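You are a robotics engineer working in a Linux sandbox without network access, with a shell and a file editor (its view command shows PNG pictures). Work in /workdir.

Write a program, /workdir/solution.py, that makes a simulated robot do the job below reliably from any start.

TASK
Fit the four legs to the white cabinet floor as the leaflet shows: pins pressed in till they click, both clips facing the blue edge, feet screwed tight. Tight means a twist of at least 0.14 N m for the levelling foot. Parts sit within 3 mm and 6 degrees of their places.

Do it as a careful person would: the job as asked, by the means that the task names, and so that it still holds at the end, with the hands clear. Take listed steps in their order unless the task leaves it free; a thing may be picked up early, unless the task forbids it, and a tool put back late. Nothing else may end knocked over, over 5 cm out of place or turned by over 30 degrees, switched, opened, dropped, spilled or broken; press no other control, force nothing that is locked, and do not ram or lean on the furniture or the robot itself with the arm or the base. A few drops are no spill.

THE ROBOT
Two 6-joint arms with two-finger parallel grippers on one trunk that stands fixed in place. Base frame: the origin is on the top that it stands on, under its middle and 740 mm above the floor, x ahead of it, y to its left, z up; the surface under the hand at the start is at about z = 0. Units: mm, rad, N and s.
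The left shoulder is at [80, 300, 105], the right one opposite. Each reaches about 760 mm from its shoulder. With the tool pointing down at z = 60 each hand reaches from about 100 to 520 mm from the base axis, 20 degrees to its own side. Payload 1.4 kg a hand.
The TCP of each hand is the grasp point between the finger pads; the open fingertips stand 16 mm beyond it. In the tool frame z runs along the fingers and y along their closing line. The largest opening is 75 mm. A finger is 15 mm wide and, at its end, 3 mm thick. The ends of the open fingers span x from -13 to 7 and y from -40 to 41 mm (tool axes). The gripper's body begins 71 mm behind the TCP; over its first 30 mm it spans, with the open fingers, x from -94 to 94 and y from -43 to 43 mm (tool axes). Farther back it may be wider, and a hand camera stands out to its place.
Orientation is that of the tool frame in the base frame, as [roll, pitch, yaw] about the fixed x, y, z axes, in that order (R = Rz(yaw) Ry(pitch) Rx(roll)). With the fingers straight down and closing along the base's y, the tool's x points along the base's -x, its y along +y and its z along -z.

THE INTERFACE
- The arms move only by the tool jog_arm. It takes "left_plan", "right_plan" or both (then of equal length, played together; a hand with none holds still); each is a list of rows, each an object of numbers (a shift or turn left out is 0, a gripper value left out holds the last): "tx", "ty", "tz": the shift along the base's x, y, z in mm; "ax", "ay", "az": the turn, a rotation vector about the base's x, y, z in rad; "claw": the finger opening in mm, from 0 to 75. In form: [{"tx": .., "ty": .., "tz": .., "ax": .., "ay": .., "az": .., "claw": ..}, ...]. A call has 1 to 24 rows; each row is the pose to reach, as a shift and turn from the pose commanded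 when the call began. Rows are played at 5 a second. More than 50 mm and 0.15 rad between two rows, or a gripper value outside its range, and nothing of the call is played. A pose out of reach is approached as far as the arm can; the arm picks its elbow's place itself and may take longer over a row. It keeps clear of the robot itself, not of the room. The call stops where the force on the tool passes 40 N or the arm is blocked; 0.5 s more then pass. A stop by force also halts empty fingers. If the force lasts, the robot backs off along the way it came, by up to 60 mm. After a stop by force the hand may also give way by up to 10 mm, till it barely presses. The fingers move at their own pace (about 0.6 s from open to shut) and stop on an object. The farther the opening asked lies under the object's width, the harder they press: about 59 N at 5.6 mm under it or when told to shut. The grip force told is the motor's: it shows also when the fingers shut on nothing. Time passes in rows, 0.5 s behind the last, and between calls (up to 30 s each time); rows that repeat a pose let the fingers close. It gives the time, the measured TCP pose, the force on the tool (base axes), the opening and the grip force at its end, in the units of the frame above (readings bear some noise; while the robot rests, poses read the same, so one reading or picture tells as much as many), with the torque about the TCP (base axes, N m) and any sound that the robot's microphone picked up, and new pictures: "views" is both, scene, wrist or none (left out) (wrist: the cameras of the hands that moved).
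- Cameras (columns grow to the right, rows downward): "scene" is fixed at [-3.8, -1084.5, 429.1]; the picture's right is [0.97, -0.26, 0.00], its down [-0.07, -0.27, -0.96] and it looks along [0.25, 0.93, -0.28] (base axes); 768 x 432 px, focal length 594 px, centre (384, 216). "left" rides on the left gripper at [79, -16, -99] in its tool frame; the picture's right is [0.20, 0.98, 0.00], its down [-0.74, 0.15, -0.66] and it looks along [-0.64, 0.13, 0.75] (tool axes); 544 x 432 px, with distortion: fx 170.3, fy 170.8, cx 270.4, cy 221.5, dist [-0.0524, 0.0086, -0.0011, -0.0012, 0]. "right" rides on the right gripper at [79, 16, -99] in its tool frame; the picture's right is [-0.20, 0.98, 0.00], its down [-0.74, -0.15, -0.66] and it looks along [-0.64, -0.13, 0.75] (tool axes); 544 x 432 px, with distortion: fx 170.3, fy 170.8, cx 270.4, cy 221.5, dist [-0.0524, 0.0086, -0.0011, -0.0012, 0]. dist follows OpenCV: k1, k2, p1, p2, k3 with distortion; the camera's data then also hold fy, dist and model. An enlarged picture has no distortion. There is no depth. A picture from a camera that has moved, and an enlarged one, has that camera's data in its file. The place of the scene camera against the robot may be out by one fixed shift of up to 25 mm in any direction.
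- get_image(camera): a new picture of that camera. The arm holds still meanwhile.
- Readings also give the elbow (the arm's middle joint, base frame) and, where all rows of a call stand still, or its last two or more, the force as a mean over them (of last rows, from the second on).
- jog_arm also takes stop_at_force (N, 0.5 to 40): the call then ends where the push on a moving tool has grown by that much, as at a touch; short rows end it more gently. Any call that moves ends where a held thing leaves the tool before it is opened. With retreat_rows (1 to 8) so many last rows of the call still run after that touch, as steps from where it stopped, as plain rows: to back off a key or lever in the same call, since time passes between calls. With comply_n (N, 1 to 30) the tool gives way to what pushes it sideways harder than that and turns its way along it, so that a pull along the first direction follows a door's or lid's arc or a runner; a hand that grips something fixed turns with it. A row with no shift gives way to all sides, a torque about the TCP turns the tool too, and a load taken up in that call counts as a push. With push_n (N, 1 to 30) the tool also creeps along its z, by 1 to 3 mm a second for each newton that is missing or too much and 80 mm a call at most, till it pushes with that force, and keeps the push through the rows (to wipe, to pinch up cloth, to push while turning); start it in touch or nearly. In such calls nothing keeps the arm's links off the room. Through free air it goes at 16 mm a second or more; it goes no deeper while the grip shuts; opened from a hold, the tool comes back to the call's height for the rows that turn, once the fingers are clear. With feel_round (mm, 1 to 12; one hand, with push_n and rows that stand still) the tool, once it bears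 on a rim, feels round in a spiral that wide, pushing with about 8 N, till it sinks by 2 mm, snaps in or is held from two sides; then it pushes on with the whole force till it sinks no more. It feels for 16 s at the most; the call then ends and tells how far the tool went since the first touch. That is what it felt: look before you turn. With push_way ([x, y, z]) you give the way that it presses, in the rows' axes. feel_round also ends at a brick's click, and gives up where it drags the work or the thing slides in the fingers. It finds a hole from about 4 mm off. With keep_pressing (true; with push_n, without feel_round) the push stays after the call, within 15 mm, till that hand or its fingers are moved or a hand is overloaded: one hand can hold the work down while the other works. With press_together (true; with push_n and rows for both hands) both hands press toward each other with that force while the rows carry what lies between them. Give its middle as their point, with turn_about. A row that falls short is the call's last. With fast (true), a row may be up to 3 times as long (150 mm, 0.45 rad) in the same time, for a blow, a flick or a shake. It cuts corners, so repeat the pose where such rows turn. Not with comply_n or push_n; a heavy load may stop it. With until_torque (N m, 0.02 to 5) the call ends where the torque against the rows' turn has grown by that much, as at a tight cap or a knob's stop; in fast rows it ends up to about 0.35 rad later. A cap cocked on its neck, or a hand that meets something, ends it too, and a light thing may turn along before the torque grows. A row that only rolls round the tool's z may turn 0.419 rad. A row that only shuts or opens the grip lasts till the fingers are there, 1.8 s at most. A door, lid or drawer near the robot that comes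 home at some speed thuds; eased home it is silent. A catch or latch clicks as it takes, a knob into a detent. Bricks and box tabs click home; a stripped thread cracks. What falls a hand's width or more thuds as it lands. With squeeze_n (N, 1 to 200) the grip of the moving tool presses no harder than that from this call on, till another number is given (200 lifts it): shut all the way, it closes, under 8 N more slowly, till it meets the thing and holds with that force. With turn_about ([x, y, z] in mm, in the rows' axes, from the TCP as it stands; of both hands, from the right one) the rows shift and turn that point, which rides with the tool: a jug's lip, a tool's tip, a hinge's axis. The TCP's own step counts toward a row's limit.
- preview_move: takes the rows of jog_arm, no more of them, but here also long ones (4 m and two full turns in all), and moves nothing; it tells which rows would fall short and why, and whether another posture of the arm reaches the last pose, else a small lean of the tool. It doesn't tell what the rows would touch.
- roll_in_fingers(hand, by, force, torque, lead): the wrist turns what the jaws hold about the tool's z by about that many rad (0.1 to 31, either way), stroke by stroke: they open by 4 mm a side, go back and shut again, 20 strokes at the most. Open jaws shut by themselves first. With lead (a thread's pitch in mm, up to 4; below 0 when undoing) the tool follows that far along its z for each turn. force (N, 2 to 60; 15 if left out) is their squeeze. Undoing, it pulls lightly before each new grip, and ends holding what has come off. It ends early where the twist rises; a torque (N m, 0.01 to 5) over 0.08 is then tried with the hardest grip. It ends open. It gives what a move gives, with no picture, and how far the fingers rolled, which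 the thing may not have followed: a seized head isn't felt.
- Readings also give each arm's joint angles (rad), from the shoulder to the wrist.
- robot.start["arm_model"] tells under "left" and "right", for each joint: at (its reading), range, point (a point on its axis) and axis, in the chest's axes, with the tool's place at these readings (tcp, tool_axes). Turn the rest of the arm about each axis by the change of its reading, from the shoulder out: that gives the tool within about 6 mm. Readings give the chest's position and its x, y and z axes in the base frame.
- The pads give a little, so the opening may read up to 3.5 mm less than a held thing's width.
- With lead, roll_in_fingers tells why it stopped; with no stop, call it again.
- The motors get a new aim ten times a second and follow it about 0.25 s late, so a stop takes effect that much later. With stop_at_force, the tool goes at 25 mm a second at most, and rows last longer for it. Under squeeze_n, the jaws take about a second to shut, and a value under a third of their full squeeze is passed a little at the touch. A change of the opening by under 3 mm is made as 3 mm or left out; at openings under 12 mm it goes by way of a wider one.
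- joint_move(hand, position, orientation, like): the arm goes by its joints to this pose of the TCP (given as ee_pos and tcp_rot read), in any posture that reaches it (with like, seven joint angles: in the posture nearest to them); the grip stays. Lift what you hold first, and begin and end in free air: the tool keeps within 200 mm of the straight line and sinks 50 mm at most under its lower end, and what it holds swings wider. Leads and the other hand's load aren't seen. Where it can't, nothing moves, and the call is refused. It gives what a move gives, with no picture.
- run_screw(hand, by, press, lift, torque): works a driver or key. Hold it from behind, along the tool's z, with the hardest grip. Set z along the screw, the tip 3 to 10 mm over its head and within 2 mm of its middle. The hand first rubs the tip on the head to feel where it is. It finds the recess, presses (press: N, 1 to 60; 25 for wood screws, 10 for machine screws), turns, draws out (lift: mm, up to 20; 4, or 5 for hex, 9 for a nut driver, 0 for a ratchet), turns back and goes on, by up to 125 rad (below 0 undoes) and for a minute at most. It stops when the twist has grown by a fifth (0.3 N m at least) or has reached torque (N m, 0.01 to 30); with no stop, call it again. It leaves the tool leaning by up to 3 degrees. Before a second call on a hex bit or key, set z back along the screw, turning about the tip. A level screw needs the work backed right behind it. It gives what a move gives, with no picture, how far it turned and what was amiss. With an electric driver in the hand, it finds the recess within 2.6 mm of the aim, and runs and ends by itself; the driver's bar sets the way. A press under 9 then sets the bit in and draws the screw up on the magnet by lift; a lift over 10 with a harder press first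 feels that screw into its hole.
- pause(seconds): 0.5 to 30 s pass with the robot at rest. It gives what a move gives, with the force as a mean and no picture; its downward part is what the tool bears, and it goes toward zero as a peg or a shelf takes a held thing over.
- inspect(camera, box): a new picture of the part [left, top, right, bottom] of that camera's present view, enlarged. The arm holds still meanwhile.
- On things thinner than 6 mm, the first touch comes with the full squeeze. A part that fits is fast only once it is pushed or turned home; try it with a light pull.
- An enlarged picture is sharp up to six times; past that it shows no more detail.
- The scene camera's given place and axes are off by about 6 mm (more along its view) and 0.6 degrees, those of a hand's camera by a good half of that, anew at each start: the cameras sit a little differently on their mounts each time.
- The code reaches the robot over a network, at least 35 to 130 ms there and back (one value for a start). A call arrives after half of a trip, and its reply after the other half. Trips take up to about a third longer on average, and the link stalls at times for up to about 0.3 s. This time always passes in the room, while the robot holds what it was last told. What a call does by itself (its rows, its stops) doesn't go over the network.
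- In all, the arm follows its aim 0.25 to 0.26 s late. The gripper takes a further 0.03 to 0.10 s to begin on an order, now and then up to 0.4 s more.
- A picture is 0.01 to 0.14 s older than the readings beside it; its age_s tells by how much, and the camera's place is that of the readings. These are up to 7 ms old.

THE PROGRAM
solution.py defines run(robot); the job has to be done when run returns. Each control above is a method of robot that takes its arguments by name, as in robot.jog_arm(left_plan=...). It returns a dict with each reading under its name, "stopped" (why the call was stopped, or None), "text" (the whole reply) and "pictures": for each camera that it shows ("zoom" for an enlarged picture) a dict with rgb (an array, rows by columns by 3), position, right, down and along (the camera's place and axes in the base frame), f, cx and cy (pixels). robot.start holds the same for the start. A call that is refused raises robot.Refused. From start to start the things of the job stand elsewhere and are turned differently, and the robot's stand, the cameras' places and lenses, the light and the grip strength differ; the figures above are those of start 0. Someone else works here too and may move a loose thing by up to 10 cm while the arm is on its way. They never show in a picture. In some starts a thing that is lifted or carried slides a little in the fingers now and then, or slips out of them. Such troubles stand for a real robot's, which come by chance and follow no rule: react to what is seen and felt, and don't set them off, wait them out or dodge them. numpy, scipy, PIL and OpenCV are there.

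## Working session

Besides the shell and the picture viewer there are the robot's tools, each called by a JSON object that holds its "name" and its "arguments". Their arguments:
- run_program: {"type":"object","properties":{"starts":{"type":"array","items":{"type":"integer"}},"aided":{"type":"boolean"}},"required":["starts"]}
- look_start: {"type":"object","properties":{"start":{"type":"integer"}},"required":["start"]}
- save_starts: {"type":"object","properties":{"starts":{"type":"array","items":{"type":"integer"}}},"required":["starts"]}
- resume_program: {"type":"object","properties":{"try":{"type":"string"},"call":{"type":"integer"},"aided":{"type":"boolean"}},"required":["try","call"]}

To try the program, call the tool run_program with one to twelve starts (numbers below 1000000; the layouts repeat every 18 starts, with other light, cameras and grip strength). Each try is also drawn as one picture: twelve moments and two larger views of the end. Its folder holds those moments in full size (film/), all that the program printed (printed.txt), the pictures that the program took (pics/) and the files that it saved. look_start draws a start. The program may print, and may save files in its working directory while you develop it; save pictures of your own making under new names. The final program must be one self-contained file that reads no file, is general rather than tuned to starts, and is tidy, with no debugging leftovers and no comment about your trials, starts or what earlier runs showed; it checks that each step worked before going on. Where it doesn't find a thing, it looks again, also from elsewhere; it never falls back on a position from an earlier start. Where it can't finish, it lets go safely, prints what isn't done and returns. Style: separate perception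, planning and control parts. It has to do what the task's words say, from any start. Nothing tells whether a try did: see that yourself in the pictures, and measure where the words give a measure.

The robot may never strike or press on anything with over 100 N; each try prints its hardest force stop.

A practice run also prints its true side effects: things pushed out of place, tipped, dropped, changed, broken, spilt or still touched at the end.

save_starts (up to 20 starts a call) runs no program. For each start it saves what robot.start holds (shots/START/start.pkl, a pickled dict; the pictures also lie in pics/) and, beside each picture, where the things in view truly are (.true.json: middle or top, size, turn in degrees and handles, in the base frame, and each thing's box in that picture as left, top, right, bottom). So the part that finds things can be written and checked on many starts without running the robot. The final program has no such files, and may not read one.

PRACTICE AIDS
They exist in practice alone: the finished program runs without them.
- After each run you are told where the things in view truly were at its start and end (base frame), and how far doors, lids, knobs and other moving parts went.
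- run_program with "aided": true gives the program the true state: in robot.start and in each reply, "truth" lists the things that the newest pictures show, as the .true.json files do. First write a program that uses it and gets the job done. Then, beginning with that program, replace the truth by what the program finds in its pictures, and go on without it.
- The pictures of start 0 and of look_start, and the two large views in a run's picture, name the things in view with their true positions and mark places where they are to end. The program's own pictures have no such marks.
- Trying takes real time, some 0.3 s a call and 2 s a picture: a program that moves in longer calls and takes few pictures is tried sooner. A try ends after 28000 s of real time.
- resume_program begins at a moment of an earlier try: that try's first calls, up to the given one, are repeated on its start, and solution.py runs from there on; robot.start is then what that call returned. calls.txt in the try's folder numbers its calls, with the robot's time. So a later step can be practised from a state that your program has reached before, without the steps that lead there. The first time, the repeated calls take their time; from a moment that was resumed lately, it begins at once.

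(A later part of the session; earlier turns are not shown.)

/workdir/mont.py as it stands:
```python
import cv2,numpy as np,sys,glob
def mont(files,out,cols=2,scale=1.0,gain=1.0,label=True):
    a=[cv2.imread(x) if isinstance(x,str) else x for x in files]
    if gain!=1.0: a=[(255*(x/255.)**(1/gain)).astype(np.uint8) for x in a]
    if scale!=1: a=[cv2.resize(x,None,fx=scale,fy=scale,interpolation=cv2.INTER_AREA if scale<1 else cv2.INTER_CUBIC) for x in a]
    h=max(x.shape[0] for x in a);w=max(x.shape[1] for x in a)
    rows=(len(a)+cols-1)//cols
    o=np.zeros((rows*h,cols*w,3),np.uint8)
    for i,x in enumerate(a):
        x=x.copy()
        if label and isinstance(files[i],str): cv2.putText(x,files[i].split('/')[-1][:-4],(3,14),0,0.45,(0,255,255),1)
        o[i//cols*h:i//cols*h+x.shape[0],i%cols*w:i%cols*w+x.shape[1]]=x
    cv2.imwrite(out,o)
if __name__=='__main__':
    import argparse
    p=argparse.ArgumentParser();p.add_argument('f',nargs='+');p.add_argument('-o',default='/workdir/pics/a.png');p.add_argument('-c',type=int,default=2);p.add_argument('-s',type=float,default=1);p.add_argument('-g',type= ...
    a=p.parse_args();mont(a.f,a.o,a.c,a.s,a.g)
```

{"name": "run_program", "arguments": {"starts": [526,530,532,534,536,537,540,545,549,550,553,556], "aided": false}}

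```text
start 526: the program ran to its end; ended at 1141 s after 707 calls; force stops 0; side effects: none; picture: runs/036_start526/film.png
truly, at the start (base frame, mm): cabinet floor middle [296.0, 358.0, 9.0], turned -88.0 degrees; leg socket middle [101.0, 461.0, 18.0], turned -66.0 degrees; leg tube middle [368.0, 578.0, 40.0], turned -103.0 degrees; toe kick clip middle [272.0, 177.0, 7.0], turned -96.0 degrees; leg socket middle [132.0, 628.0, 18.0], turned -61.0 degrees; leg tube middle [367.0, 671.0, 40.0], turned -98.0 degrees; toe kick clip middle [270.0, 85.0, 7.0], turned -90.0 degrees; leg socket middle [238.0, 560.0, 18.0], turned -70.0 degrees; leg tube middle [447.0, 550.0, 40.0], turned -74.0 degrees; leg socket middle [256.0, 645.0, 18.0], turned -121.0 degrees; leg tube middle [440.0, 617.0, 40.0], turned -96.0 degrees; locking pin middle [195.0, 184.0, 27.0], turned -90.0 degrees; levelling foot middle [356.0, 169.0, 19.0], turned -101.0 degrees; locking pin middle [195.0, 138.0, 27.0], turned -90.0 degrees; levelling foot middle [342.0, 63.0, 19.0], turned -96.0 degrees; locking pin middle [195.0, 92.0, 27.0], turned -90.0 degrees
truly, at the end (base frame, mm): cabinet floor middle [296.0, 358.0, 9.0], turned -88.0 degrees; leg socket middle [214.0, 270.0, 25.0], turned -154.0 degrees; leg tube middle [213.0, 270.0, 63.0], turned 96.0 degrees; toe kick clip middle [206.0, 441.0, 49.0], turned -88.0 degrees; leg socket middle [210.0, 441.0, 25.0], turned -34.0 degrees; leg tube middle [210.0, 441.0, 63.0], turned -136.0 degrees; toe kick clip middle [209.0, 270.0, 49.0], turned -87.0 degrees; leg socket middle [384.0, 275.0, 25.0], turned -138.0 degrees; leg tube middle [383.0, 274.0, 63.0], turned -173.0 degrees; leg socket middle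 [379.0, 445.0, 25.0], turned -68.0 degrees; leg tube middle [379.0, 444.0, 63.0], turned -166.0 degrees; levelling foot middle [210.0, 441.0, 98.0], turned -49.0 degrees; levelling foot middle [213.0, 270.0, 98.0], turned -78.0 degrees; levelling foot middle [383.0, 274.0, 98.0], turned 124.0 degrees; levelling foot middle [379.0, 444.0, 98.0], turned -97.0 degrees; knurled nut middle [210.0, -135.0, 12.0], turned -90.0 degrees
All four legs are fitted.

start 530: the program ran to its end; ended at 1190 s after 762 calls; force stops 0; side effects: none; picture: runs/036_start530/film.png
truly, at the start (base frame, mm): cabinet floor middle [313.0, 369.0, 9.0], turned -89.0 degrees; leg socket middle [91.0, 520.0, 18.0], turned -81.0 degrees; leg tube middle [366.0, 569.0, 40.0], turned -82.0 degrees; toe kick clip middle [276.0, 189.0, 7.0], turned -98.0 degrees; leg socket middle [108.0, 600.0, 18.0], turned -90.0 degrees; leg tube middle [378.0, 651.0, 40.0], turned -75.0 degrees; toe kick clip middle [275.0, 44.0, 7.0], turned -84.0 degrees; leg tube middle [484.0, 563.0, 40.0], turned -106.0 degrees; leg tube middle [563.0, 578.0, 40.0], turned -103.0 degrees; locking pin middle [195.0, 184.0, 27.0], turned -90.0 degrees; levelling foot middle [356.0, 155.0, 19.0], turned -93.0 degrees; locking pin middle [195.0, 138.0, 27.0], turned -90.0 degrees; levelling foot middle [356.0, 53.0, 19.0], turned -93.0 degrees; locking pin middle [195.0, 92.0, 27.0], turned -90.0 degrees; levelling foot middle [425.0, 154.0, 19.0], turned -91.0 degrees; locking pin middle [195.0, 46.0, 27.0], turned -90.0 degrees
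truly, at the end (base frame, mm): cabinet floor middle [313.0, 369.0, 9.0], turned -89.0 degrees; leg socket middle [230.0, 283.0, 25.0], turned -169.0 degrees; leg tube middle [231.0, 283.0, 63.0], turned -88.0 degrees; toe kick clip middle [227.0, 282.0, 49.0], turned -88.0 degrees; leg socket middle [228.0, 452.0, 25.0], turned -132.0 degrees; leg tube middle [228.0, 452.0, 63.0], turned -110.0 degrees; toe kick clip middle [223.0, 451.0, 49.0], turned -90.0 degrees; leg socket middle [400.0, 285.0, 25.0], turned -161.0 degrees; leg tube middle [398.0, 454.0, 63.0], turned -141.0 degrees; leg socket middle [397.0, 455.0, 25.0], turned -72.0 degrees; leg tube middle [400.0, 284.0, 63.0], turned -127.0 degrees; levelling foot middle [228.0, 452.0, 98.0], turned -47.0 degrees; levelling foot middle [231.0, 283.0, 98.0], turned -82.0 degrees; levelling foot middle [400.0, 284.0, 98.0], turned 15.0 degrees; levelling foot middle [398.0, 454.0, 98.0], turned -61.0 degrees; knurled nut middle [210.0, -135.0, 12.0], turned -90.0 degrees
All four legs are fitted.

start 532: the program ran to its end; ended at 1180 s after 735 calls; force stops 0; side effects: none; picture: runs/036_start532/film.png
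truly, at the start (base frame, mm): cabinet floor middle [300.0, 365.0, 9.0], turned -86.0 degrees; leg socket middle [100.0, 457.0, 18.0], turned -73.0 degrees; leg tube middle [370.0, 541.0, 40.0], turned -92.0 degrees; toe kick clip middle [264.0, 143.0, 7.0], turned -88.0 degrees; leg socket middle [118.0, 608.0, 18.0], turned -86.0 degrees; leg tube middle [385.0, 632.0, 40.0], turned -101.0 degrees; toe kick clip middle [259.0, 52.0, 7.0], turned -93.0 degrees; leg socket middle [205.0, 565.0, 18.0], turned -105.0 degrees; leg tube middle [429.0, 556.0, 40.0], turned -71.0 degrees; leg socket middle [283.0, 557.0, 18.0], turned -81.0 degrees; leg tube middle [445.0, 639.0, 40.0], turned -89.0 degrees; locking pin middle [195.0, 184.0, 27.0], turned -90.0 degrees; levelling foot middle [342.0, 160.0, 19.0], turned -101.0 degrees; locking pin middle [195.0, 138.0, 27.0], turned -90.0 degrees; levelling foot middle [351.0, 65.0, 19.0], turned -102.0 degrees; levelling foot middle [420.0, 157.0, 19.0], turned -118.0 degrees
truly, at the end (base frame, mm): cabinet floor middle [300.0, 365.0, 9.0], turned -86.0 degrees; leg socket middle [223.0, 274.0, 25.0], turned -162.0 degrees; leg tube middle [224.0, 274.0, 63.0], turned -167.0 degrees; toe kick clip middle [219.0, 273.0, 49.0], turned -86.0 degrees; leg socket middle [210.0, 443.0, 25.0], turned -125.0 degrees; leg tube middle [210.0, 442.0, 63.0], turned -6.0 degrees; toe kick clip middle [206.0, 442.0, 49.0], turned -85.0 degrees; leg socket middle [392.0, 287.0, 25.0], turned -166.0 degrees; leg tube middle [392.0, 286.0, 63.0], turned -136.0 degrees; leg socket middle [380.0, 456.0, 25.0], turned -130.0 degrees; leg tube middle [379.0, 455.0, 63.0], turned -129.0 degrees; levelling foot middle [210.0, 442.0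, 98.0], turned -40.0 degrees; levelling foot middle [224.0, 274.0, 98.0], turned -110.0 degrees; levelling foot middle [392.0, 286.0, 98.0], turned 2.0 degrees; levelling foot middle [379.0, 455.0, 98.0], turned -80.0 degrees; knurled nut middle [354.0, -135.0, 12.0], turned -90.0 degrees
All four legs are fitted.

start 534: the program ran to its end; ended at 1187 s after 760 calls; force stops 2, the hardest at 42 N; side effects: none; picture: runs/036_start534/film.png
truly, at the start (base frame, mm): cabinet floor middle [286.0, 256.0, 9.0], turned -91.0 degrees; leg socket middle [170.0, 450.0, 18.0], turned -90.0 degrees; leg tube middle [352.0, 497.0, 40.0], turned -91.0 degrees; toe kick clip middle [274.0, 71.0, 7.0], turned -92.0 degrees; leg socket middle [99.0, 451.0, 18.0], turned -96.0 degrees; leg tube middle [492.0, 447.0, 40.0], turned -100.0 degrees; toe kick clip middle [267.0, -61.0, 7.0], turned -97.0 degrees; leg socket middle [251.0, 449.0, 18.0], turned -107.0 degrees; leg tube middle [433.0, 429.0, 40.0], turned -108.0 degrees; leg socket middle [261.0, 541.0, 18.0], turned -98.0 degrees; leg tube middle [567.0, 469.0, 40.0], turned -71.0 degrees; locking pin middle [195.0, 84.0, 27.0], turned -90.0 degrees; levelling foot middle [359.0, 66.0, 19.0], turned -76.0 degrees; locking pin middle [195.0, 38.0, 27.0], turned -90.0 degrees; levelling foot middle [344.0, -26.0, 19.0], turned -89.0 degrees; locking pin middle [195.0, -8.0, 27.0], turned -90.0 degrees
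truly, at the end (base frame, mm): cabinet floor middle [286.0, 256.0, 9.0], turned -91.0 degrees; leg socket middle [204.0, 342.0, 25.0], turned -125.0 degrees; leg tube middle [205.0, 342.0, 63.0], turned 138.0 degrees; toe kick clip middle [201.0, 342.0, 49.0], turned -92.0 degrees; leg socket middle [200.0, 172.0, 25.0], turned 130.0 degrees; leg tube middle [374.0, 337.0, 63.0], turned -149.0 degrees; toe kick clip middle [194.0, 173.0, 49.0], turned -91.0 degrees; leg socket middle [370.0, 168.0, 25.0], turned 152.0 degrees; leg tube middle [199.0, 172.0, 63.0], turned 179.0 degrees; leg socket middle [374.0, 338.0, 25.0], turned -59.0 degrees; leg tube middle [369.0, 168.0, 63.0], turned -62.0 degrees; levelling foot middle [369.0, 168.0, 98.0], turned 46.0 degrees; levelling foot middle [199.0, 172.0, 98.0], turned -56.0 degrees; levelling foot middle [374.0, 337.0, 98.0], turned 120.0 degrees; levelling foot middle [205.0, 342.0, 98.0], turned -127.0 degrees; knurled nut middle [282.0, -235.0, 12.0], turned -90.0 degrees
All four legs are fitted.

start 536: the program ran to its end; ended at 1168 s after 735 calls; force stops 0; side effects: none; picture: runs/036_start536/film.png
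truly, at the start (base frame, mm): cabinet floor middle [287.0, 259.0, 9.0], turned -96.0 degrees; leg socket middle [171.0, 465.0, 18.0], turned -102.0 degrees; leg tube middle [358.0, 462.0, 40.0], turned -66.0 degrees; toe kick clip middle [279.0, 41.0, 7.0], turned -84.0 degrees; leg socket middle [86.0, 463.0, 18.0], turned -74.0 degrees; leg tube middle [380.0, 561.0, 40.0], turned -86.0 degrees; toe kick clip middle [257.0, -53.0, 7.0], turned -96.0 degrees; leg socket middle [269.0, 469.0, 18.0], turned -102.0 degrees; leg tube middle [433.0, 453.0, 40.0], turned -106.0 degrees; leg socket middle [232.0, 564.0, 18.0], turned -71.0 degrees; leg tube middle [521.0, 524.0, 40.0], turned -123.0 degrees; locking pin middle [195.0, 84.0, 27.0], turned -90.0 degrees; levelling foot middle [357.0, 47.0, 19.0], turned -78.0 degrees; locking pin middle [195.0, 38.0, 27.0], turned -90.0 degrees; levelling foot middle [341.0, -59.0, 19.0], turned -90.0 degrees; locking pin middle [195.0, -8.0, 27.0], turned -90.0 degrees
truly, at the end (base frame, mm): cabinet floor middle [287.0, 259.0, 9.0], turned -96.0 degrees; leg socket middle [212.0, 352.0, 25.0], turned -138.0 degrees; leg tube middle [193.0, 183.0, 63.0], turned 127.0 degrees; toe kick clip middle [207.0, 352.0, 49.0], turned -96.0 degrees; leg socket middle [194.0, 183.0, 25.0], turned 157.0 degrees; leg tube middle [212.0, 351.0, 63.0], turned -51.0 degrees; toe kick clip middle [188.0, 184.0, 49.0], turned -95.0 degrees; leg socket middle [363.0, 165.0, 25.0], turned 172.0 degrees; leg tube middle [381.0, 333.0, 63.0], turned 167.0 degrees; leg socket middle [381.0, 334.0, 25.0], turned -31.0 degrees; leg tube middle [363.0, 165.0, 63.0], turned -169.0 degrees; levelling foot middle [363.0, 165.0, 98.0], turned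 89.0 degrees; levelling foot middle [193.0, 183.0, 98.0], turned 109.0 degrees; levelling foot middle [381.0, 333.0, 98.0], turned 173.0 degrees; levelling foot middle [212.0, 351.0, 98.0], turned -45.0 degrees; knurled nut middle [210.0, -235.0, 12.0], turned -90.0 degrees
All four legs are fitted.

start 537: the program ran to its end; ended at 1499 s after 941 calls; force stops 0; side effects: none; picture: runs/036_start537/film.png
truly, at the start (base frame, mm): cabinet floor middle [310.0, 263.0, 9.0], turned -98.0 degrees; leg socket middle [222.0, 475.0, 18.0], turned -95.0 degrees; leg tube middle [371.0, 461.0, 40.0], turned -82.0 degrees; toe kick clip middle [276.0, 72.0, 7.0], turned -86.0 degrees; leg socket middle [104.0, 451.0, 18.0], turned -56.0 degrees; leg tube middle [390.0, 535.0, 40.0], turned -88.0 degrees; toe kick clip middle [264.0, -48.0, 7.0], turned -103.0 degrees; leg socket middle [310.0, 462.0, 18.0], turned -87.0 degrees; leg tube middle [442.0, 491.0, 40.0], turned -84.0 degrees; leg socket middle [288.0, 557.0, 18.0], turned -112.0 degrees; leg tube middle [481.0, 572.0, 40.0], turned -62.0 degrees; locking pin middle [195.0, 84.0, 27.0], turned -90.0 degrees; levelling foot middle [349.0, 48.0, 19.0], turned -78.0 degrees; locking pin middle [195.0, 38.0, 27.0], turned -90.0 degrees; levelling foot middle [347.0, -66.0, 19.0], turned -87.0 degrees; locking pin middle [195.0, -8.0, 27.0], turned -90.0 degrees
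truly, at the end (base frame, mm): cabinet floor middle [309.0, 264.0, 9.0], turned -98.0 degrees; leg socket middle [238.0, 360.0, 25.0], turned -124.0 degrees; toe kick clip middle [212.0, 192.0, 49.0], turned -98.0 degrees; leg socket middle [215.0, 191.0, 25.0], turned 179.0 degrees; leg tube middle [239.0, 360.0, 63.0], turned -14.0 degrees; toe kick clip middle [234.0, 360.0, 49.0], turned -95.0 degrees; leg socket middle [406.0, 336.0, 25.0], turned 154.0 degrees; leg tube middle [405.0, 335.0, 63.0], turned -115.0 degrees; leg socket middle [383.0, 168.0, 25.0], turned -72.0 degrees; leg tube middle [382.0, 168.0, 63.0], turned -132.0 degrees; levelling foot middle [239.0, 360.0, 98.0], turned -36.0 degrees; levelling foot middle [216.0, 191.0, 98.0], turned 129.0 degrees; levelling foot middle [382.0, 168.0, 98.0], turned -87.0 degrees; levelling foot middle [405.0, 335.0, 98.0], turned -80.0 degrees; knurled nut middle [210.0, -235.0, 12.0], turned -90.0 degrees; knurled nut middle [282.0, -235.0, 12.0], turned -90.0 degrees
All four legs are fitted.

start 540: the program ran to its end; ended at 1298 s after 751 calls; force stops 0; side effects: none; picture: runs/036_start540/film.png
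truly, at the start (base frame, mm): cabinet floor middle [307.0, 57.0, 9.0], turned -90.0 degrees; leg tube middle [371.0, 272.0, 40.0], turned -110.0 degrees; toe kick clip middle [258.0, -152.0, 7.0], turned -82.0 degrees; leg tube middle [362.0, 368.0, 40.0], turned -80.0 degrees; toe kick clip middle [253.0, -272.0, 7.0], turned -98.0 degrees; leg socket middle [287.0, 235.0, 18.0], turned -92.0 degrees; leg tube middle [430.0, 234.0, 40.0], turned -117.0 degrees; leg socket middle [292.0, 356.0, 18.0], turned -94.0 degrees; leg tube middle [423.0, 324.0, 40.0], turned -96.0 degrees; locking pin middle [195.0, -116.0, 27.0], turned -90.0 degrees; levelling foot middle [346.0, -141.0, 19.0], turned -110.0 degrees; locking pin middle [195.0, -162.0, 27.0], turned -90.0 degrees; levelling foot middle [346.0, -265.0, 19.0], turned -90.0 degrees; locking pin middle [195.0, -208.0, 27.0], turned -90.0 degrees; levelling foot middle [422.0, -142.0, 19.0], turned -90.0 degrees; locking pin middle [195.0, -254.0, 27.0], turned -90.0 degrees
truly, at the end (base frame, mm): cabinet floor middle [307.0, 58.0, 9.0], turned -90.0 degrees; leg tube middle [223.0, -28.0, 63.0], turned -81.0 degrees; toe kick clip middle [220.0, 143.0, 49.0], turned -89.0 degrees; leg socket middle [224.0, 143.0, 25.0], turned -105.0 degrees; leg tube middle [224.0, 143.0, 63.0], turned -149.0 degrees; leg socket middle [393.0, -28.0, 25.0], turned 120.0 degrees; leg tube middle [393.0, -27.0, 63.0], turned -90.0 degrees; levelling foot middle [392.0, 141.0, 98.0], turned -136.0 degrees; levelling foot middle [223.0, -28.0, 98.0], turned -67.0 degrees; levelling foot middle [224.0, 143.0, 98.0], turned -57.0 degrees; levelling foot middle [393.0, -27.0, 98.0], turned -15.0 degrees; red pipe middle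 [205.0, -363.0, 41.0], turned -90.0 degrees; blue pipe middle [255.0, -363.0, 41.0], turned -90.0 degrees; knurled nut middle [210.0, -435.0, 12.0], turned -90.0 degrees; red pipe middle [305.0, -363.0, 41.0], turned -90.0 degrees; knurled nut middle [282.0, -435.0, 12.0], turned -90.0 degrees
All four legs are fitted.

start 545: the program ran to its end; ended at 1360 s after 797 calls; force stops 1, the hardest at 40 N; side effects: none; picture: runs/036_start545/film.png
truly, at the start (base frame, mm): cabinet floor middle [273.0, 64.0, 9.0], turned -87.0 degrees; leg socket middle [181.0, 268.0, 18.0], turned -93.0 degrees; leg tube middle [383.0, 278.0, 40.0], turned -82.0 degrees; toe kick clip middle [272.0, -148.0, 7.0], turned -84.0 degrees; leg socket middle [208.0, 358.0, 18.0], turned -61.0 degrees; leg tube middle [379.0, 338.0, 40.0], turned -98.0 degrees; toe kick clip middle [318.0, -274.0, 7.0], turned -107.0 degrees; leg socket middle [301.0, 266.0, 18.0], turned -104.0 degrees; leg tube middle [444.0, 282.0, 40.0], turned -101.0 degrees; leg socket middle [298.0, 348.0, 18.0], turned -97.0 degrees; leg tube middle [435.0, 371.0, 40.0], turned -78.0 degrees; locking pin middle [195.0, -116.0, 27.0], turned -90.0 degrees; levelling foot middle [359.0, -126.0, 19.0], turned -89.0 degrees; locking pin middle [195.0, -162.0, 27.0], turned -90.0 degrees; levelling foot middle [348.0, -198.0, 19.0], turned -92.0 degrees; locking pin middle [195.0, -208.0, 27.0], turned -90.0 degrees
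truly, at the end (base frame, mm): cabinet floor middle [273.0, 64.0, 9.0], turned -87.0 degrees; leg socket middle [185.0, 145.0, 25.0], turned -165.0 degrees; toe kick clip middle [181.0, 145.0, 49.0], turned -86.0 degrees; leg socket middle [195.0, -25.0, 25.0], turned -111.0 degrees; leg tube middle [186.0, 145.0, 63.0], turned 135.0 degrees; toe kick clip middle [192.0, -25.0, 49.0], turned -85.0 degrees; leg socket middle [365.0, -15.0, 25.0], turned 173.0 degrees; leg tube middle [365.0, -15.0, 63.0], turned -15.0 degrees; leg socket middle [354.0, 154.0, 25.0], turned -41.0 degrees; leg tube middle [353.0, 154.0, 63.0], turned 169.0 degrees; levelling foot middle [353.0, 154.0, 98.0], turned -83.0 degrees; levelling foot middle [196.0, -25.0, 98.0], turned 178.0 degrees; levelling foot middle [365.0, -15.0, 98.0], turned 28.0 degrees; levelling foot middle [186.0, 145.0, 98.0], turned -46.0 degrees; red pipe middle [205.0, -363.0, 41.0], turned -90.0 degrees; blue pipe middle [255.0, -363.0, 41.0], turned -90.0 degrees
All four legs are fitted.

start 549: the program ran to its end; ended at 1395 s after 811 calls; force stops 0; side effects: none; picture: runs/036_start549/film.png
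truly, at the start (base frame, mm): cabinet floor middle [316.0, 162.0, 9.0], turned -98.0 degrees; leg socket middle [150.0, 371.0, 18.0], turned -83.0 degrees; leg tube middle [372.0, 372.0, 40.0], turned -100.0 degrees; toe kick clip middle [265.0, -35.0, 7.0], turned -93.0 degrees; leg socket middle [156.0, 459.0, 18.0], turned -74.0 degrees; leg tube middle [366.0, 463.0, 40.0], turned -83.0 degrees; leg socket middle [290.0, 367.0, 18.0], turned -82.0 degrees; leg tube middle [452.0, 368.0, 40.0], turned -125.0 degrees; leg socket middle [247.0, 438.0, 18.0], turned -88.0 degrees; leg tube middle [445.0, 468.0, 40.0], turned -74.0 degrees; locking pin middle [195.0, -16.0, 27.0], turned -90.0 degrees; levelling foot middle [343.0, -44.0, 19.0], turned -97.0 degrees; locking pin middle [195.0, -62.0, 27.0], turned -90.0 degrees; levelling foot middle [346.0, -124.0, 19.0], turned -75.0 degrees; locking pin middle [195.0, -108.0, 27.0], turned -90.0 degrees; levelling foot middle [431.0, -44.0, 19.0], turned -74.0 degrees
truly, at the end (base frame, mm): cabinet floor middle [316.0, 162.0, 9.0], turned -98.0 degrees; leg socket middle [245.0, 258.0, 25.0], turned -56.0 degrees; leg tube middle [244.0, 257.0, 63.0], turned -118.0 degrees; toe kick clip middle [239.0, 258.0, 49.0], turned -99.0 degrees; leg socket middle [413.0, 234.0, 25.0], turned -39.0 degrees; leg tube middle [412.0, 233.0, 63.0], turned 142.0 degrees; leg socket middle [390.0, 66.0, 25.0], turned 168.0 degrees; leg tube middle [390.0, 66.0, 63.0], turned -141.0 degrees; levelling foot middle [244.0, 257.0, 98.0], turned -82.0 degrees; levelling foot middle [390.0, 66.0, 98.0], turned -68.0 degrees; levelling foot middle [412.0, 233.0, 98.0], turned -100.0 degrees; levelling foot middle [222.0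, 90.0, 98.0], turned -46.0 degrees; knurled nut middle [210.0, -335.0, 12.0], turned -90.0 degrees; knurled nut middle [282.0, -335.0, 12.0], turned -90.0 degrees; red pipe middle [205.0, -263.0, 41.0], turned -90.0 degrees; blue pipe middle [255.0, -263.0, 41.0], turned -90.0 degrees
All four legs are fitted.

start 550: the program ran to its end; ended at 1143 s after 702 calls; force stops 0; side effects: none; picture: runs/036_start550/film.png
truly, at the start (base frame, mm): cabinet floor middle [300.0, 365.0, 9.0], turned -86.0 degrees; leg socket middle [100.0, 457.0, 18.0], turned -73.0 degrees; leg tube middle [370.0, 541.0, 40.0], turned -92.0 degrees; toe kick clip middle [264.0, 143.0, 7.0], turned -88.0 degrees; leg socket middle [118.0, 608.0, 18.0], turned -86.0 degrees; leg tube middle [385.0, 632.0, 40.0], turned -101.0 degrees; toe kick clip middle [259.0, 52.0, 7.0], turned -93.0 degrees; leg socket middle [205.0, 565.0, 18.0], turned -105.0 degrees; leg tube middle [429.0, 556.0, 40.0], turned -71.0 degrees; leg socket middle [283.0, 557.0, 18.0], turned -81.0 degrees; leg tube middle [445.0, 639.0, 40.0], turned -89.0 degrees; locking pin middle [195.0, 184.0, 27.0], turned -90.0 degrees; levelling foot middle [342.0, 160.0, 19.0], turned -101.0 degrees; locking pin middle [195.0, 138.0, 27.0], turned -90.0 degrees; levelling foot middle [351.0, 65.0, 19.0], turned -102.0 degrees; locking pin middle [195.0, 92.0, 27.0], turned -90.0 degrees
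truly, at the end (base frame, mm): cabinet floor middle [300.0, 365.0, 9.0], turned -86.0 degrees; leg socket middle [223.0, 274.0, 25.0], turned -154.0 degrees; leg tube middle [224.0, 275.0, 63.0], turned -154.0 degrees; toe kick clip middle [205.0, 442.0, 49.0], turned -83.0 degrees; leg socket middle [210.0, 444.0, 25.0], turned -124.0 degrees; leg tube middle [210.0, 443.0, 63.0], turned -9.0 degrees; toe kick clip middle [220.0, 274.0, 49.0], turned -85.0 degrees; leg socket middle [392.0, 286.0, 25.0], turned -170.0 degrees; leg tube middle [391.0, 286.0, 63.0], turned -147.0 degrees; leg socket middle [380.0, 456.0, 25.0], turned -125.0 degrees; leg tube middle [380.0, 455.0, 63.0], turned -125.0 degrees; levelling foot middle [210.0, 443.0, 98.0], turned -41.0 degrees; levelling foot middle [224.0, 275.0, 98.0], turned -86.0 degrees; levelling foot middle [391.0, 286.0, 98.0], turned 122.0 degrees; levelling foot middle [380.0, 455.0, 98.0], turned 154.0 degrees; knurled nut middle [210.0, -135.0, 12.0], turned -90.0 degrees
All four legs are fitted.

start 553: the program ran to its end; ended at 1270 s after 750 calls; force stops 0; side effects: none; picture: runs/036_start553/film.png
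truly, at the start (base frame, mm): cabinet floor middle [288.0, 58.0, 9.0], turned -94.0 degrees; leg socket middle [216.0, 262.0, 18.0], turned -91.0 degrees; leg tube middle [354.0, 266.0, 40.0], turned -88.0 degrees; toe kick clip middle [277.0, -143.0, 7.0], turned -72.0 degrees; leg socket middle [206.0, 353.0, 18.0], turned -81.0 degrees; leg tube middle [367.0, 330.0, 40.0], turned -92.0 degrees; toe kick clip middle [257.0, -241.0, 7.0], turned -96.0 degrees; leg socket middle [289.0, 250.0, 18.0], turned -94.0 degrees; leg tube middle [443.0, 240.0, 40.0], turned -107.0 degrees; leg socket middle [282.0, 356.0, 18.0], turned -83.0 degrees; leg tube middle [440.0, 301.0, 40.0], turned -60.0 degrees; locking pin middle [195.0, -116.0, 27.0], turned -90.0 degrees; levelling foot middle [359.0, -155.0, 19.0], turned -92.0 degrees; levelling foot middle [344.0, -244.0, 19.0], turned -74.0 degrees; levelling foot middle [444.0, -157.0, 19.0], turned -95.0 degrees; locking pin middle [195.0, -254.0, 27.0], turned -90.0 degrees
truly, at the end (base frame, mm): cabinet floor middle [288.0, 58.0, 9.0], turned -94.0 degrees; leg socket middle [211.0, 150.0, 25.0], turned -133.0 degrees; leg tube middle [199.0, -20.0, 63.0], turned -63.0 degrees; toe kick clip middle [207.0, 150.0, 49.0], turned -94.0 degrees; leg socket middle [198.0, -20.0, 25.0], turned -123.0 degrees; leg tube middle [211.0, 150.0, 63.0], turned -176.0 degrees; toe kick clip middle [195.0, -21.0, 49.0], turned -93.0 degrees; leg socket middle [367.0, -33.0, 25.0], turned -142.0 degrees; leg tube middle [367.0, -34.0, 63.0], turned -120.0 degrees; levelling foot middle [379.0, 136.0, 98.0], turned -98.0 degrees; levelling foot middle [199.0, -20.0, 98.0], turned -149.0 degrees; levelling foot middle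 [367.0, -34.0, 98.0], turned -82.0 degrees; levelling foot middle [211.0, 150.0, 98.0], turned -20.0 degrees; red pipe middle [205.0, -363.0, 41.0], turned -90.0 degrees; blue pipe middle [255.0, -363.0, 41.0], turned -90.0 degrees; knurled nut middle [210.0, -435.0, 12.0], turned -90.0 degrees
All four legs are fitted.

start 556: the program ran to its end; ended at 1383 s after 864 calls; force stops 0; side effects: none; picture: runs/036_start556/film.png
truly, at the start (base frame, mm): cabinet floor middle [305.0, 68.0, 9.0], turned -84.0 degrees; leg socket middle [199.0, 274.0, 18.0], turned -91.0 degrees; leg tube middle [361.0, 292.0, 40.0], turned -92.0 degrees; toe kick clip middle [256.0, -144.0, 7.0], turned -87.0 degrees; leg socket middle [199.0, 365.0, 18.0], turned -97.0 degrees; leg tube middle [501.0, 221.0, 40.0], turned -88.0 degrees; toe kick clip middle [276.0, -248.0, 7.0], turned -83.0 degrees; leg socket middle [287.0, 266.0, 18.0], turned -94.0 degrees; leg tube middle [443.0, 280.0, 40.0], turned -91.0 degrees; leg socket middle [295.0, 342.0, 18.0], turned -108.0 degrees; leg tube middle [528.0, 327.0, 40.0], turned -99.0 degrees; locking pin middle [195.0, -116.0, 27.0], turned -90.0 degrees; levelling foot middle [346.0, -155.0, 19.0], turned -89.0 degrees; locking pin middle [195.0, -162.0, 27.0], turned -90.0 degrees; levelling foot middle [348.0, -273.0, 19.0], turned -96.0 degrees; locking pin middle [195.0, -208.0, 27.0], turned -90.0 degrees
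truly, at the end (base frame, mm): cabinet floor middle [306.0, 68.0, 9.0], turned -84.0 degrees; leg socket middle [214.0, 144.0, 25.0], turned -133.0 degrees; leg tube middle [215.0, 144.0, 63.0], turned -154.0 degrees; toe kick clip middle [210.0, 144.0, 49.0], turned -82.0 degrees; leg socket middle [231.0, -26.0, 25.0], turned -75.0 degrees; leg socket middle [401.0, -8.0, 25.0], turned -44.0 degrees; leg socket middle [382.0, 161.0, 25.0], turned -25.0 degrees; leg tube middle [401.0, -8.0, 63.0], turned 35.0 degrees; levelling foot middle [232.0, -26.0, 98.0], turned -54.0 degrees; levelling foot middle [215.0, 144.0, 98.0], turned -33.0 degrees; levelling foot middle [382.0, 160.0, 98.0], turned -108.0 degrees; levelling foot middle [401.0, -8.0, 98.0], turned -157.0 degrees; red pipe middle [205.0, -363.0, 41.0], turned -90.0 degrees; blue pipe middle [255.0, -363.0, 41.0], turned -90.0 degrees; knurled nut middle [210.0, -435.0, 12.0], turned -90.0 degrees; red pipe middle [305.0, -363.0, 41.0], turned -90.0 degrees
All four legs are fitted.
```

```bash
cd /workdir; cmp solution.py old/final_v11.py && echo "solution unchanged"
python3 - <<'E'
import glob
from mont import mont
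key=lambda f:int(f.split('/')[-1].split('_')[0])
fs=[]
for s in (540,549,556):
    a=sorted(glob.glob(f'runs/036_start{s}/pics/*.png'),key=key)[-4:]
    fs+=a
mont(fs,'pics/e.png',4,.7)
for d in sorted(glob.glob('runs/036_*')):
    fs=sorted(glob.glob(d+'/pics/*.png'),key=key)
    print(d,len(fs),sum('zoom' in f for f in fs),open(d+'/printed.txt').read().strip())
E
```

```text
solution unchanged
runs/036_start526 126 80 All four legs are fitted.
runs/036_start530 143 94 All four legs are fitted.
runs/036_start532 135 88 All four legs are fitted.
runs/036_start534 132 88 All four legs are fitted.
runs/036_start536 143 91 All four legs are fitted.
runs/036_start537 286 187 All four legs are fitted.
runs/036_start540 139 86 All four legs are fitted.
runs/036_start545 143 90 All four legs are fitted.
runs/036_start549 179 100 All four legs are fitted.
runs/036_start550 129 84 All four legs are fitted.
runs/036_start553 141 87 All four legs are fitted.
runs/036_start556 140 86 All four legs are fitted.
```

View /workdir/pics/e.png

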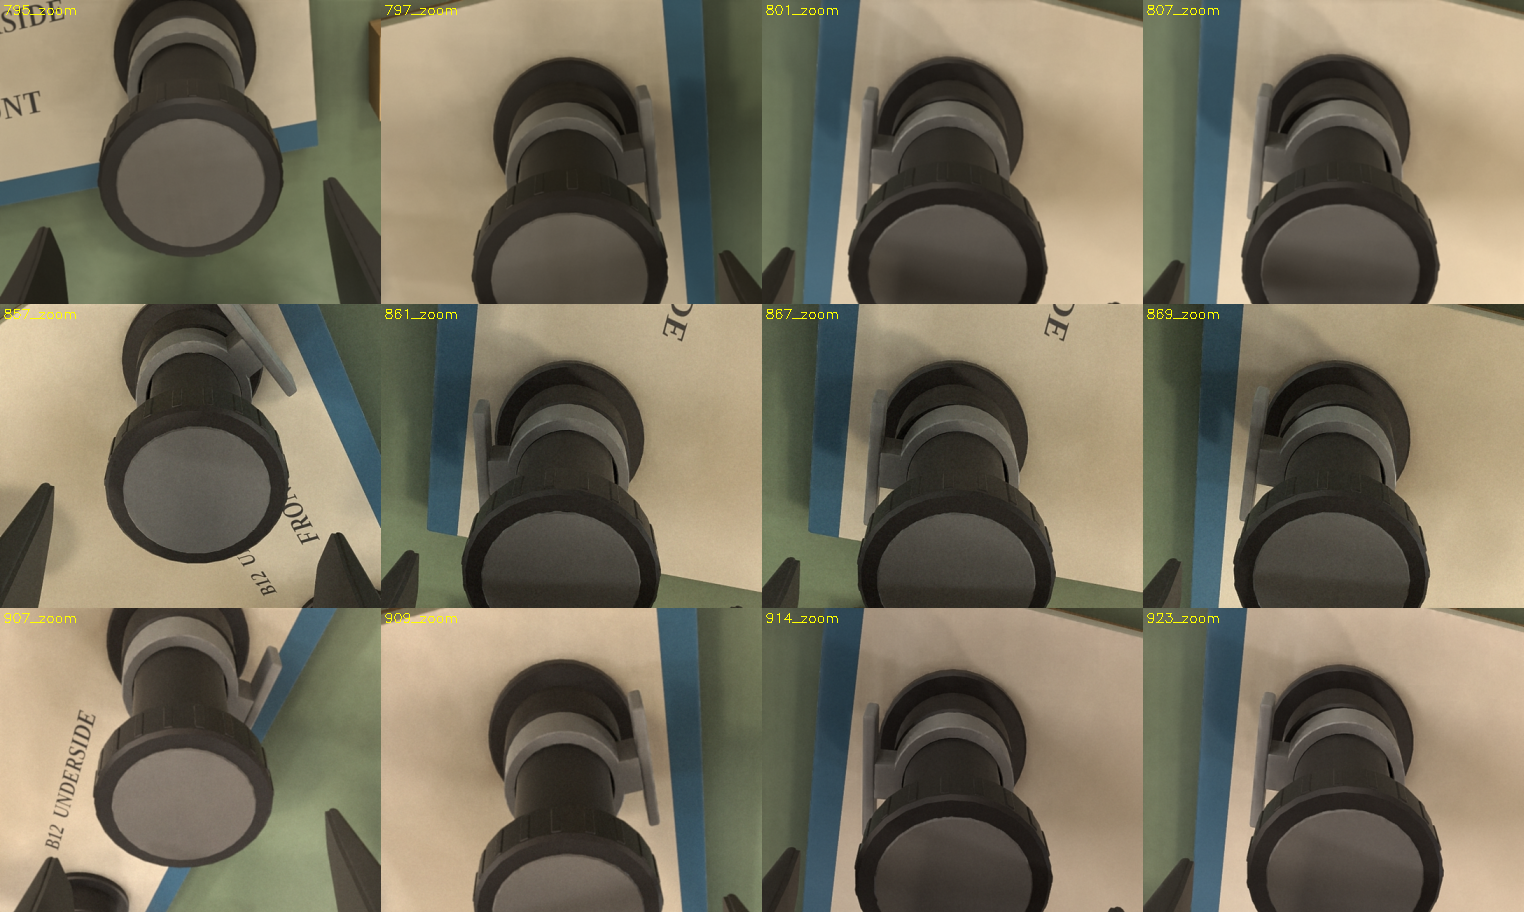

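```bash
cd /workdir; python3 - <<'E'
import glob,cv2
from mont import mont
key=lambda f:int(f.split('/')[-1].split('_')[0])
for d in sorted(glob.glob('runs/035_*')+glob.glob('runs/036_*')):
    fs=sorted(glob.glob(d+'/pics/*.png'),key=key)[3:]
    print(d[-3:],''.join({'zoom':'z','left':'L','right':'R'}[f.split('_')[-1][:-4]] for f in fs))
fs=sorted(glob.glob('runs/036_start537/pics/*.png'),key=key)[3:]
for k in range(0,len(fs),96): mont(fs[k:k+96],f'pics/s537_{k//96}.png',12,.26)
E
```

```text
504 LLLLLLLLLRRRRRRRRLLzLzLzzzzLzzRzRzRzRzRzzRzRzRzzLzzzLzzzLzzzLzzzLzzzRzzzLzzzRzzzLzzzLzzzLzzzLzzzLzzzzzRzzzLzzzzRzzzzRzzzzRzzzzzzzzLz
505 LLLLLLLLLLLzzLzLzLzLzLzLzLzzLzLzLzLzLzLzzLzLzzzLzzzLzzzLzzzLzzzLzzzLzzzzLzzzLzzzLzzzLzzzLzzzLzzzLzzzLzLLzzLzLzzLzzzzLzzzzLzzzzLzzzzzz
506 LLLLLLLLLLzLzLzzLzLzLzLzLzLzLzzLzzzzLzLzLzzzLzzzLzzzLzzzLzzzLzzLzzzzLzzzLzzzLzzzLzzzLzzzLzzzLzzzLzzzzLzzLzLzzLzzzLzzzzzLzzzzzLzzzzzzLzzzzzzz
507 LLLLLLLLLLLzzLzLzLzLzzLzLzLzLzLzLzLzzLzLzzLzzLzLzzzLzzzzLzzzLzzzLzzzLzzzLzzzLzzzLzzzLzzzLzzzLzzzLzzzzLzzzLzzzzzLzLLzzLzzzzLzzzzLzzzzzzzz
509 LLLLLLLLLRRRRRRRRLLzLzzLzLzLzLzzLzLzRzRzRzzzzRzRzLzzzLzzzLzzzLzzzLzzzRzzzLzzzRzzzLzzzLzzzLzzzLzzzLzzzLzRzzzLzzzzRzzzzzRzzzzzRzzzzzzzz
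510 LLLLLLLLLLzLzLzLzLzLzzLzLzLzLzzzLzzzLzLzLzzzzLzzzLzzzLzzzLzzzLzzzLzzzLzzzLzzzLzzzLzzzLzzzLzzzzLzzzLzzzzLzzzzzLzzzzLzzzzzzzzz
511 LLLLLLLLLLLzzLzLzLzLzLzLzLzLzzzLzzLzzLzLzLzzzLzzzLzzzLzzzLzzzLzzzLzzzLzzzLzzzLzzzLzzzLzzzLzzzzLzzzLzzzzzLzzzzLzzzzLzzzzzzzz
513 LLLLLLLLLRRRRRRRRLzLzzLzLzLzLzzLzLzLzLzLzRzzzRzRzLzzzLzzzLzzzLzzzLzzzzLzzzLzzzLzzzzLzzzLzzzLzzzLzzzLzzRRzzLzzzzLzzzzLzzLzLzzLzzzzLzzzzLzzzzzLzzzzRzzzzzzzzz
515 LLLLLLLLLLLzzzLzLzLzLzLzLzLzzLzLzzzLzLzLzLzzzLzzzzLzzzLzzzLzzzLzzzLzzzLzzzLzzzLzzzLzzzLzzzLzzzzLzzzLzzzzLzzzzzLzzzzzLzzzzzzz
517 LLLLLLLLLRRRRRRRRLLzLzLzLzLzLzLzzRzRzRzRzRzzzzRzRzLzzzLzzzzLzzzLzzzLzzzRzzzLzzzRzzzLzzzLzzzLzzzLzzzLzzzRzzzLzzzzRzzzzzRzzzzzRzzzzzzz
520 LLLLLLLLLRRRRRRRRLLzzLzLzLzLzzzLzzRzRRzRzRzzzRzzLzzzLzzzLzLLzzLzzzLzzzLzzzRzzzLzzzRzzzLzzzzLzzzLzzzLzzzLzzzRzzzLzzzzzRzzzzzzzLzzzzRzzzzzzz
521 LLLLLLLLLLzLzzLzLzzLzLzLzLzzLzLzzLzzLzLzzLzzzLzzzLzLLzzLzzzLzzzLzzzLzzzzLzzzzLzzzLzzzLzzzLzzzLzzzLzzzzLzzzzLzzzzzLzzzzLzzzzzLzzzzzzzz
526 LLLLLLLLLLLzLzzLzLzLzLzLzLzLzzLzLzzLzLzLzLzLzzzLzzzLzzzLzzzLzzzLzzzLzzzLzzzLzzzLzzzLzzzLzzzLzzzLzzzLzzzzLzzzzLzzzzLzzzzzzzz
530 LLLLLLLLLLLzzLzLzLzLzLzLzLzzzLzLzLzzzLzLzzzzLzLzLzzzzzzLzzzLzzzLzzzLzzzLzzzLzzzLzzzLzzzLzzzLzzzLzzzLzLLzzLzzzLzzzLzzzzLzzzzLzzzzzLzzzzzzzzzz
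532 LLLLLLLLLLLzzLzzLzzLzLzLzzzLzLzzLzLzzzLzLzzLzzzLzzzLzzzLzzzLzzzzLzzzLzzzLzzzLzzzLzzzLzzzLzzzLzLzLLzzLzzzLzzzLzzzzLzzzzLzzzzzLzzzzzzz
534 LLLLLLLLLLLzzLzLzLzzLzLzLzzzLzLzLzzLzLzLzLzzzLzzzLzzzLzzzLzzzzLzzzLzzzzLzzzzzzzLzzzLzzzLzzzLzzzLzzzLzzzzLzzzzzLzzzzLzzzzLzzzzzzzz
536 LLLLLLLLLLLzzLzLLzzLLzzLzzLzzLLzzLzzLzzLzzLzzLzLzLzzLLzzLzzzLzzzLzzzLzzzLzzzLzzzLzzzLzzzLzzzLzzzLzzzLzzzLzzzLzzzLzzzzLzLzzLzzzzLzzzzLzzzzzzz
537 LLLLLLLLLLLzzLzLLzLzzLzLzLzzLzLzLzzLzzLzLzzLzzzzLzzzzzzLzzLzzLzzLzzLLzzLzzzzzzLzzLLzzzzzzLLLLzzLLzzLLzzzzLzLzzLzzLzzLzzLzzLzzLzzLLzzLzzLzzLzzzzLLzzLzzLzzLzzLzzLLzzLzzLzzLzzLLzzLzzLzzLzzLLzzLzzLzzzLzzzLzzzLzzzLzzzLzzzzLzzzLzzzLzzzLzzzLzzzLzzzLzLzzLzzzzLzzzzLzzzzzLzzzzzLzzzzzLzzzzzzzz
540 LLLLLLLLLRRRRRRRRLLzLzzzzLzLzzLzRzRzRzRzzzzRzRzzRRzzRzLzzzLzzzLzzzLzzzLzzzRzzzLzzzRzzzLzzzLzzzLzzzLzzzLzzzRzzzLzzzzRzzzzzzRzzzzRzzzzzzzz
545 LLLLLLLLLRRRRRRRRLLzzzLzLzLzLzLzLzRzzRzRzzzzRzRzzRzLzzzLzzzLzzzLzzzzLzzzzRzzzLzzzRzzzLzzzLzzzLzzzLzzzLzzzLzRzzzLzzzzRzzzzzzRzzzzzRzzzzzzzzzz
549 LLLLLLLLLRRRRRRRRLzLzzLzLzzLzzLzLzLzRzzRzzRzzRzRzzRRRRRzzRRzzLLzzLLLLLLLzzzzLzzzLzzzLzzzLzzzzLzzzLzzzLLLLLRzzRzLLzzLLLLzLzzzLzzzLzzzLzzzLzzzLzzzzLzzzzzLzzzzLzzzzLzzzzzRzzzzzzzz
550 LLLLLLLLLLLzzLzLzzLLzzLzLzLzzzLzLzzLzLzzLzzLzzLzzzLzzzLzzzLzzzLzzzLzzzLzzzLzzzLzzzLzzzLzzzLzzzLzzzLzzzLzzzzLzzzzLzzzzLzzzzzzzz
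553 LLLLLLLLLRRRRRRRRLLzLzLzLzLzLzLzLzRzRzRzRzRzzzzRzRzLzzzLzzzLzzzLzzzLzzzRzzzLzzzRzzzLzzzLzzzzLzzzLzzzLzzzzzRzzzzLzzzzRzzzzzzRzzzzzRzzzzzzzz
556 LLLLLLLLLRRRRRRRRLLzzLzLzLzzLzLzLzzRzzRzzzzRzRzLzzzLzzzLzzzLzzzLzzzLzzzLzzzRzRzzzLzzzLzzzLzzzLzzzLzzzRzzzLzzzzRzzRRzzRzzzzzRzzzzzRzzzzzzz
```

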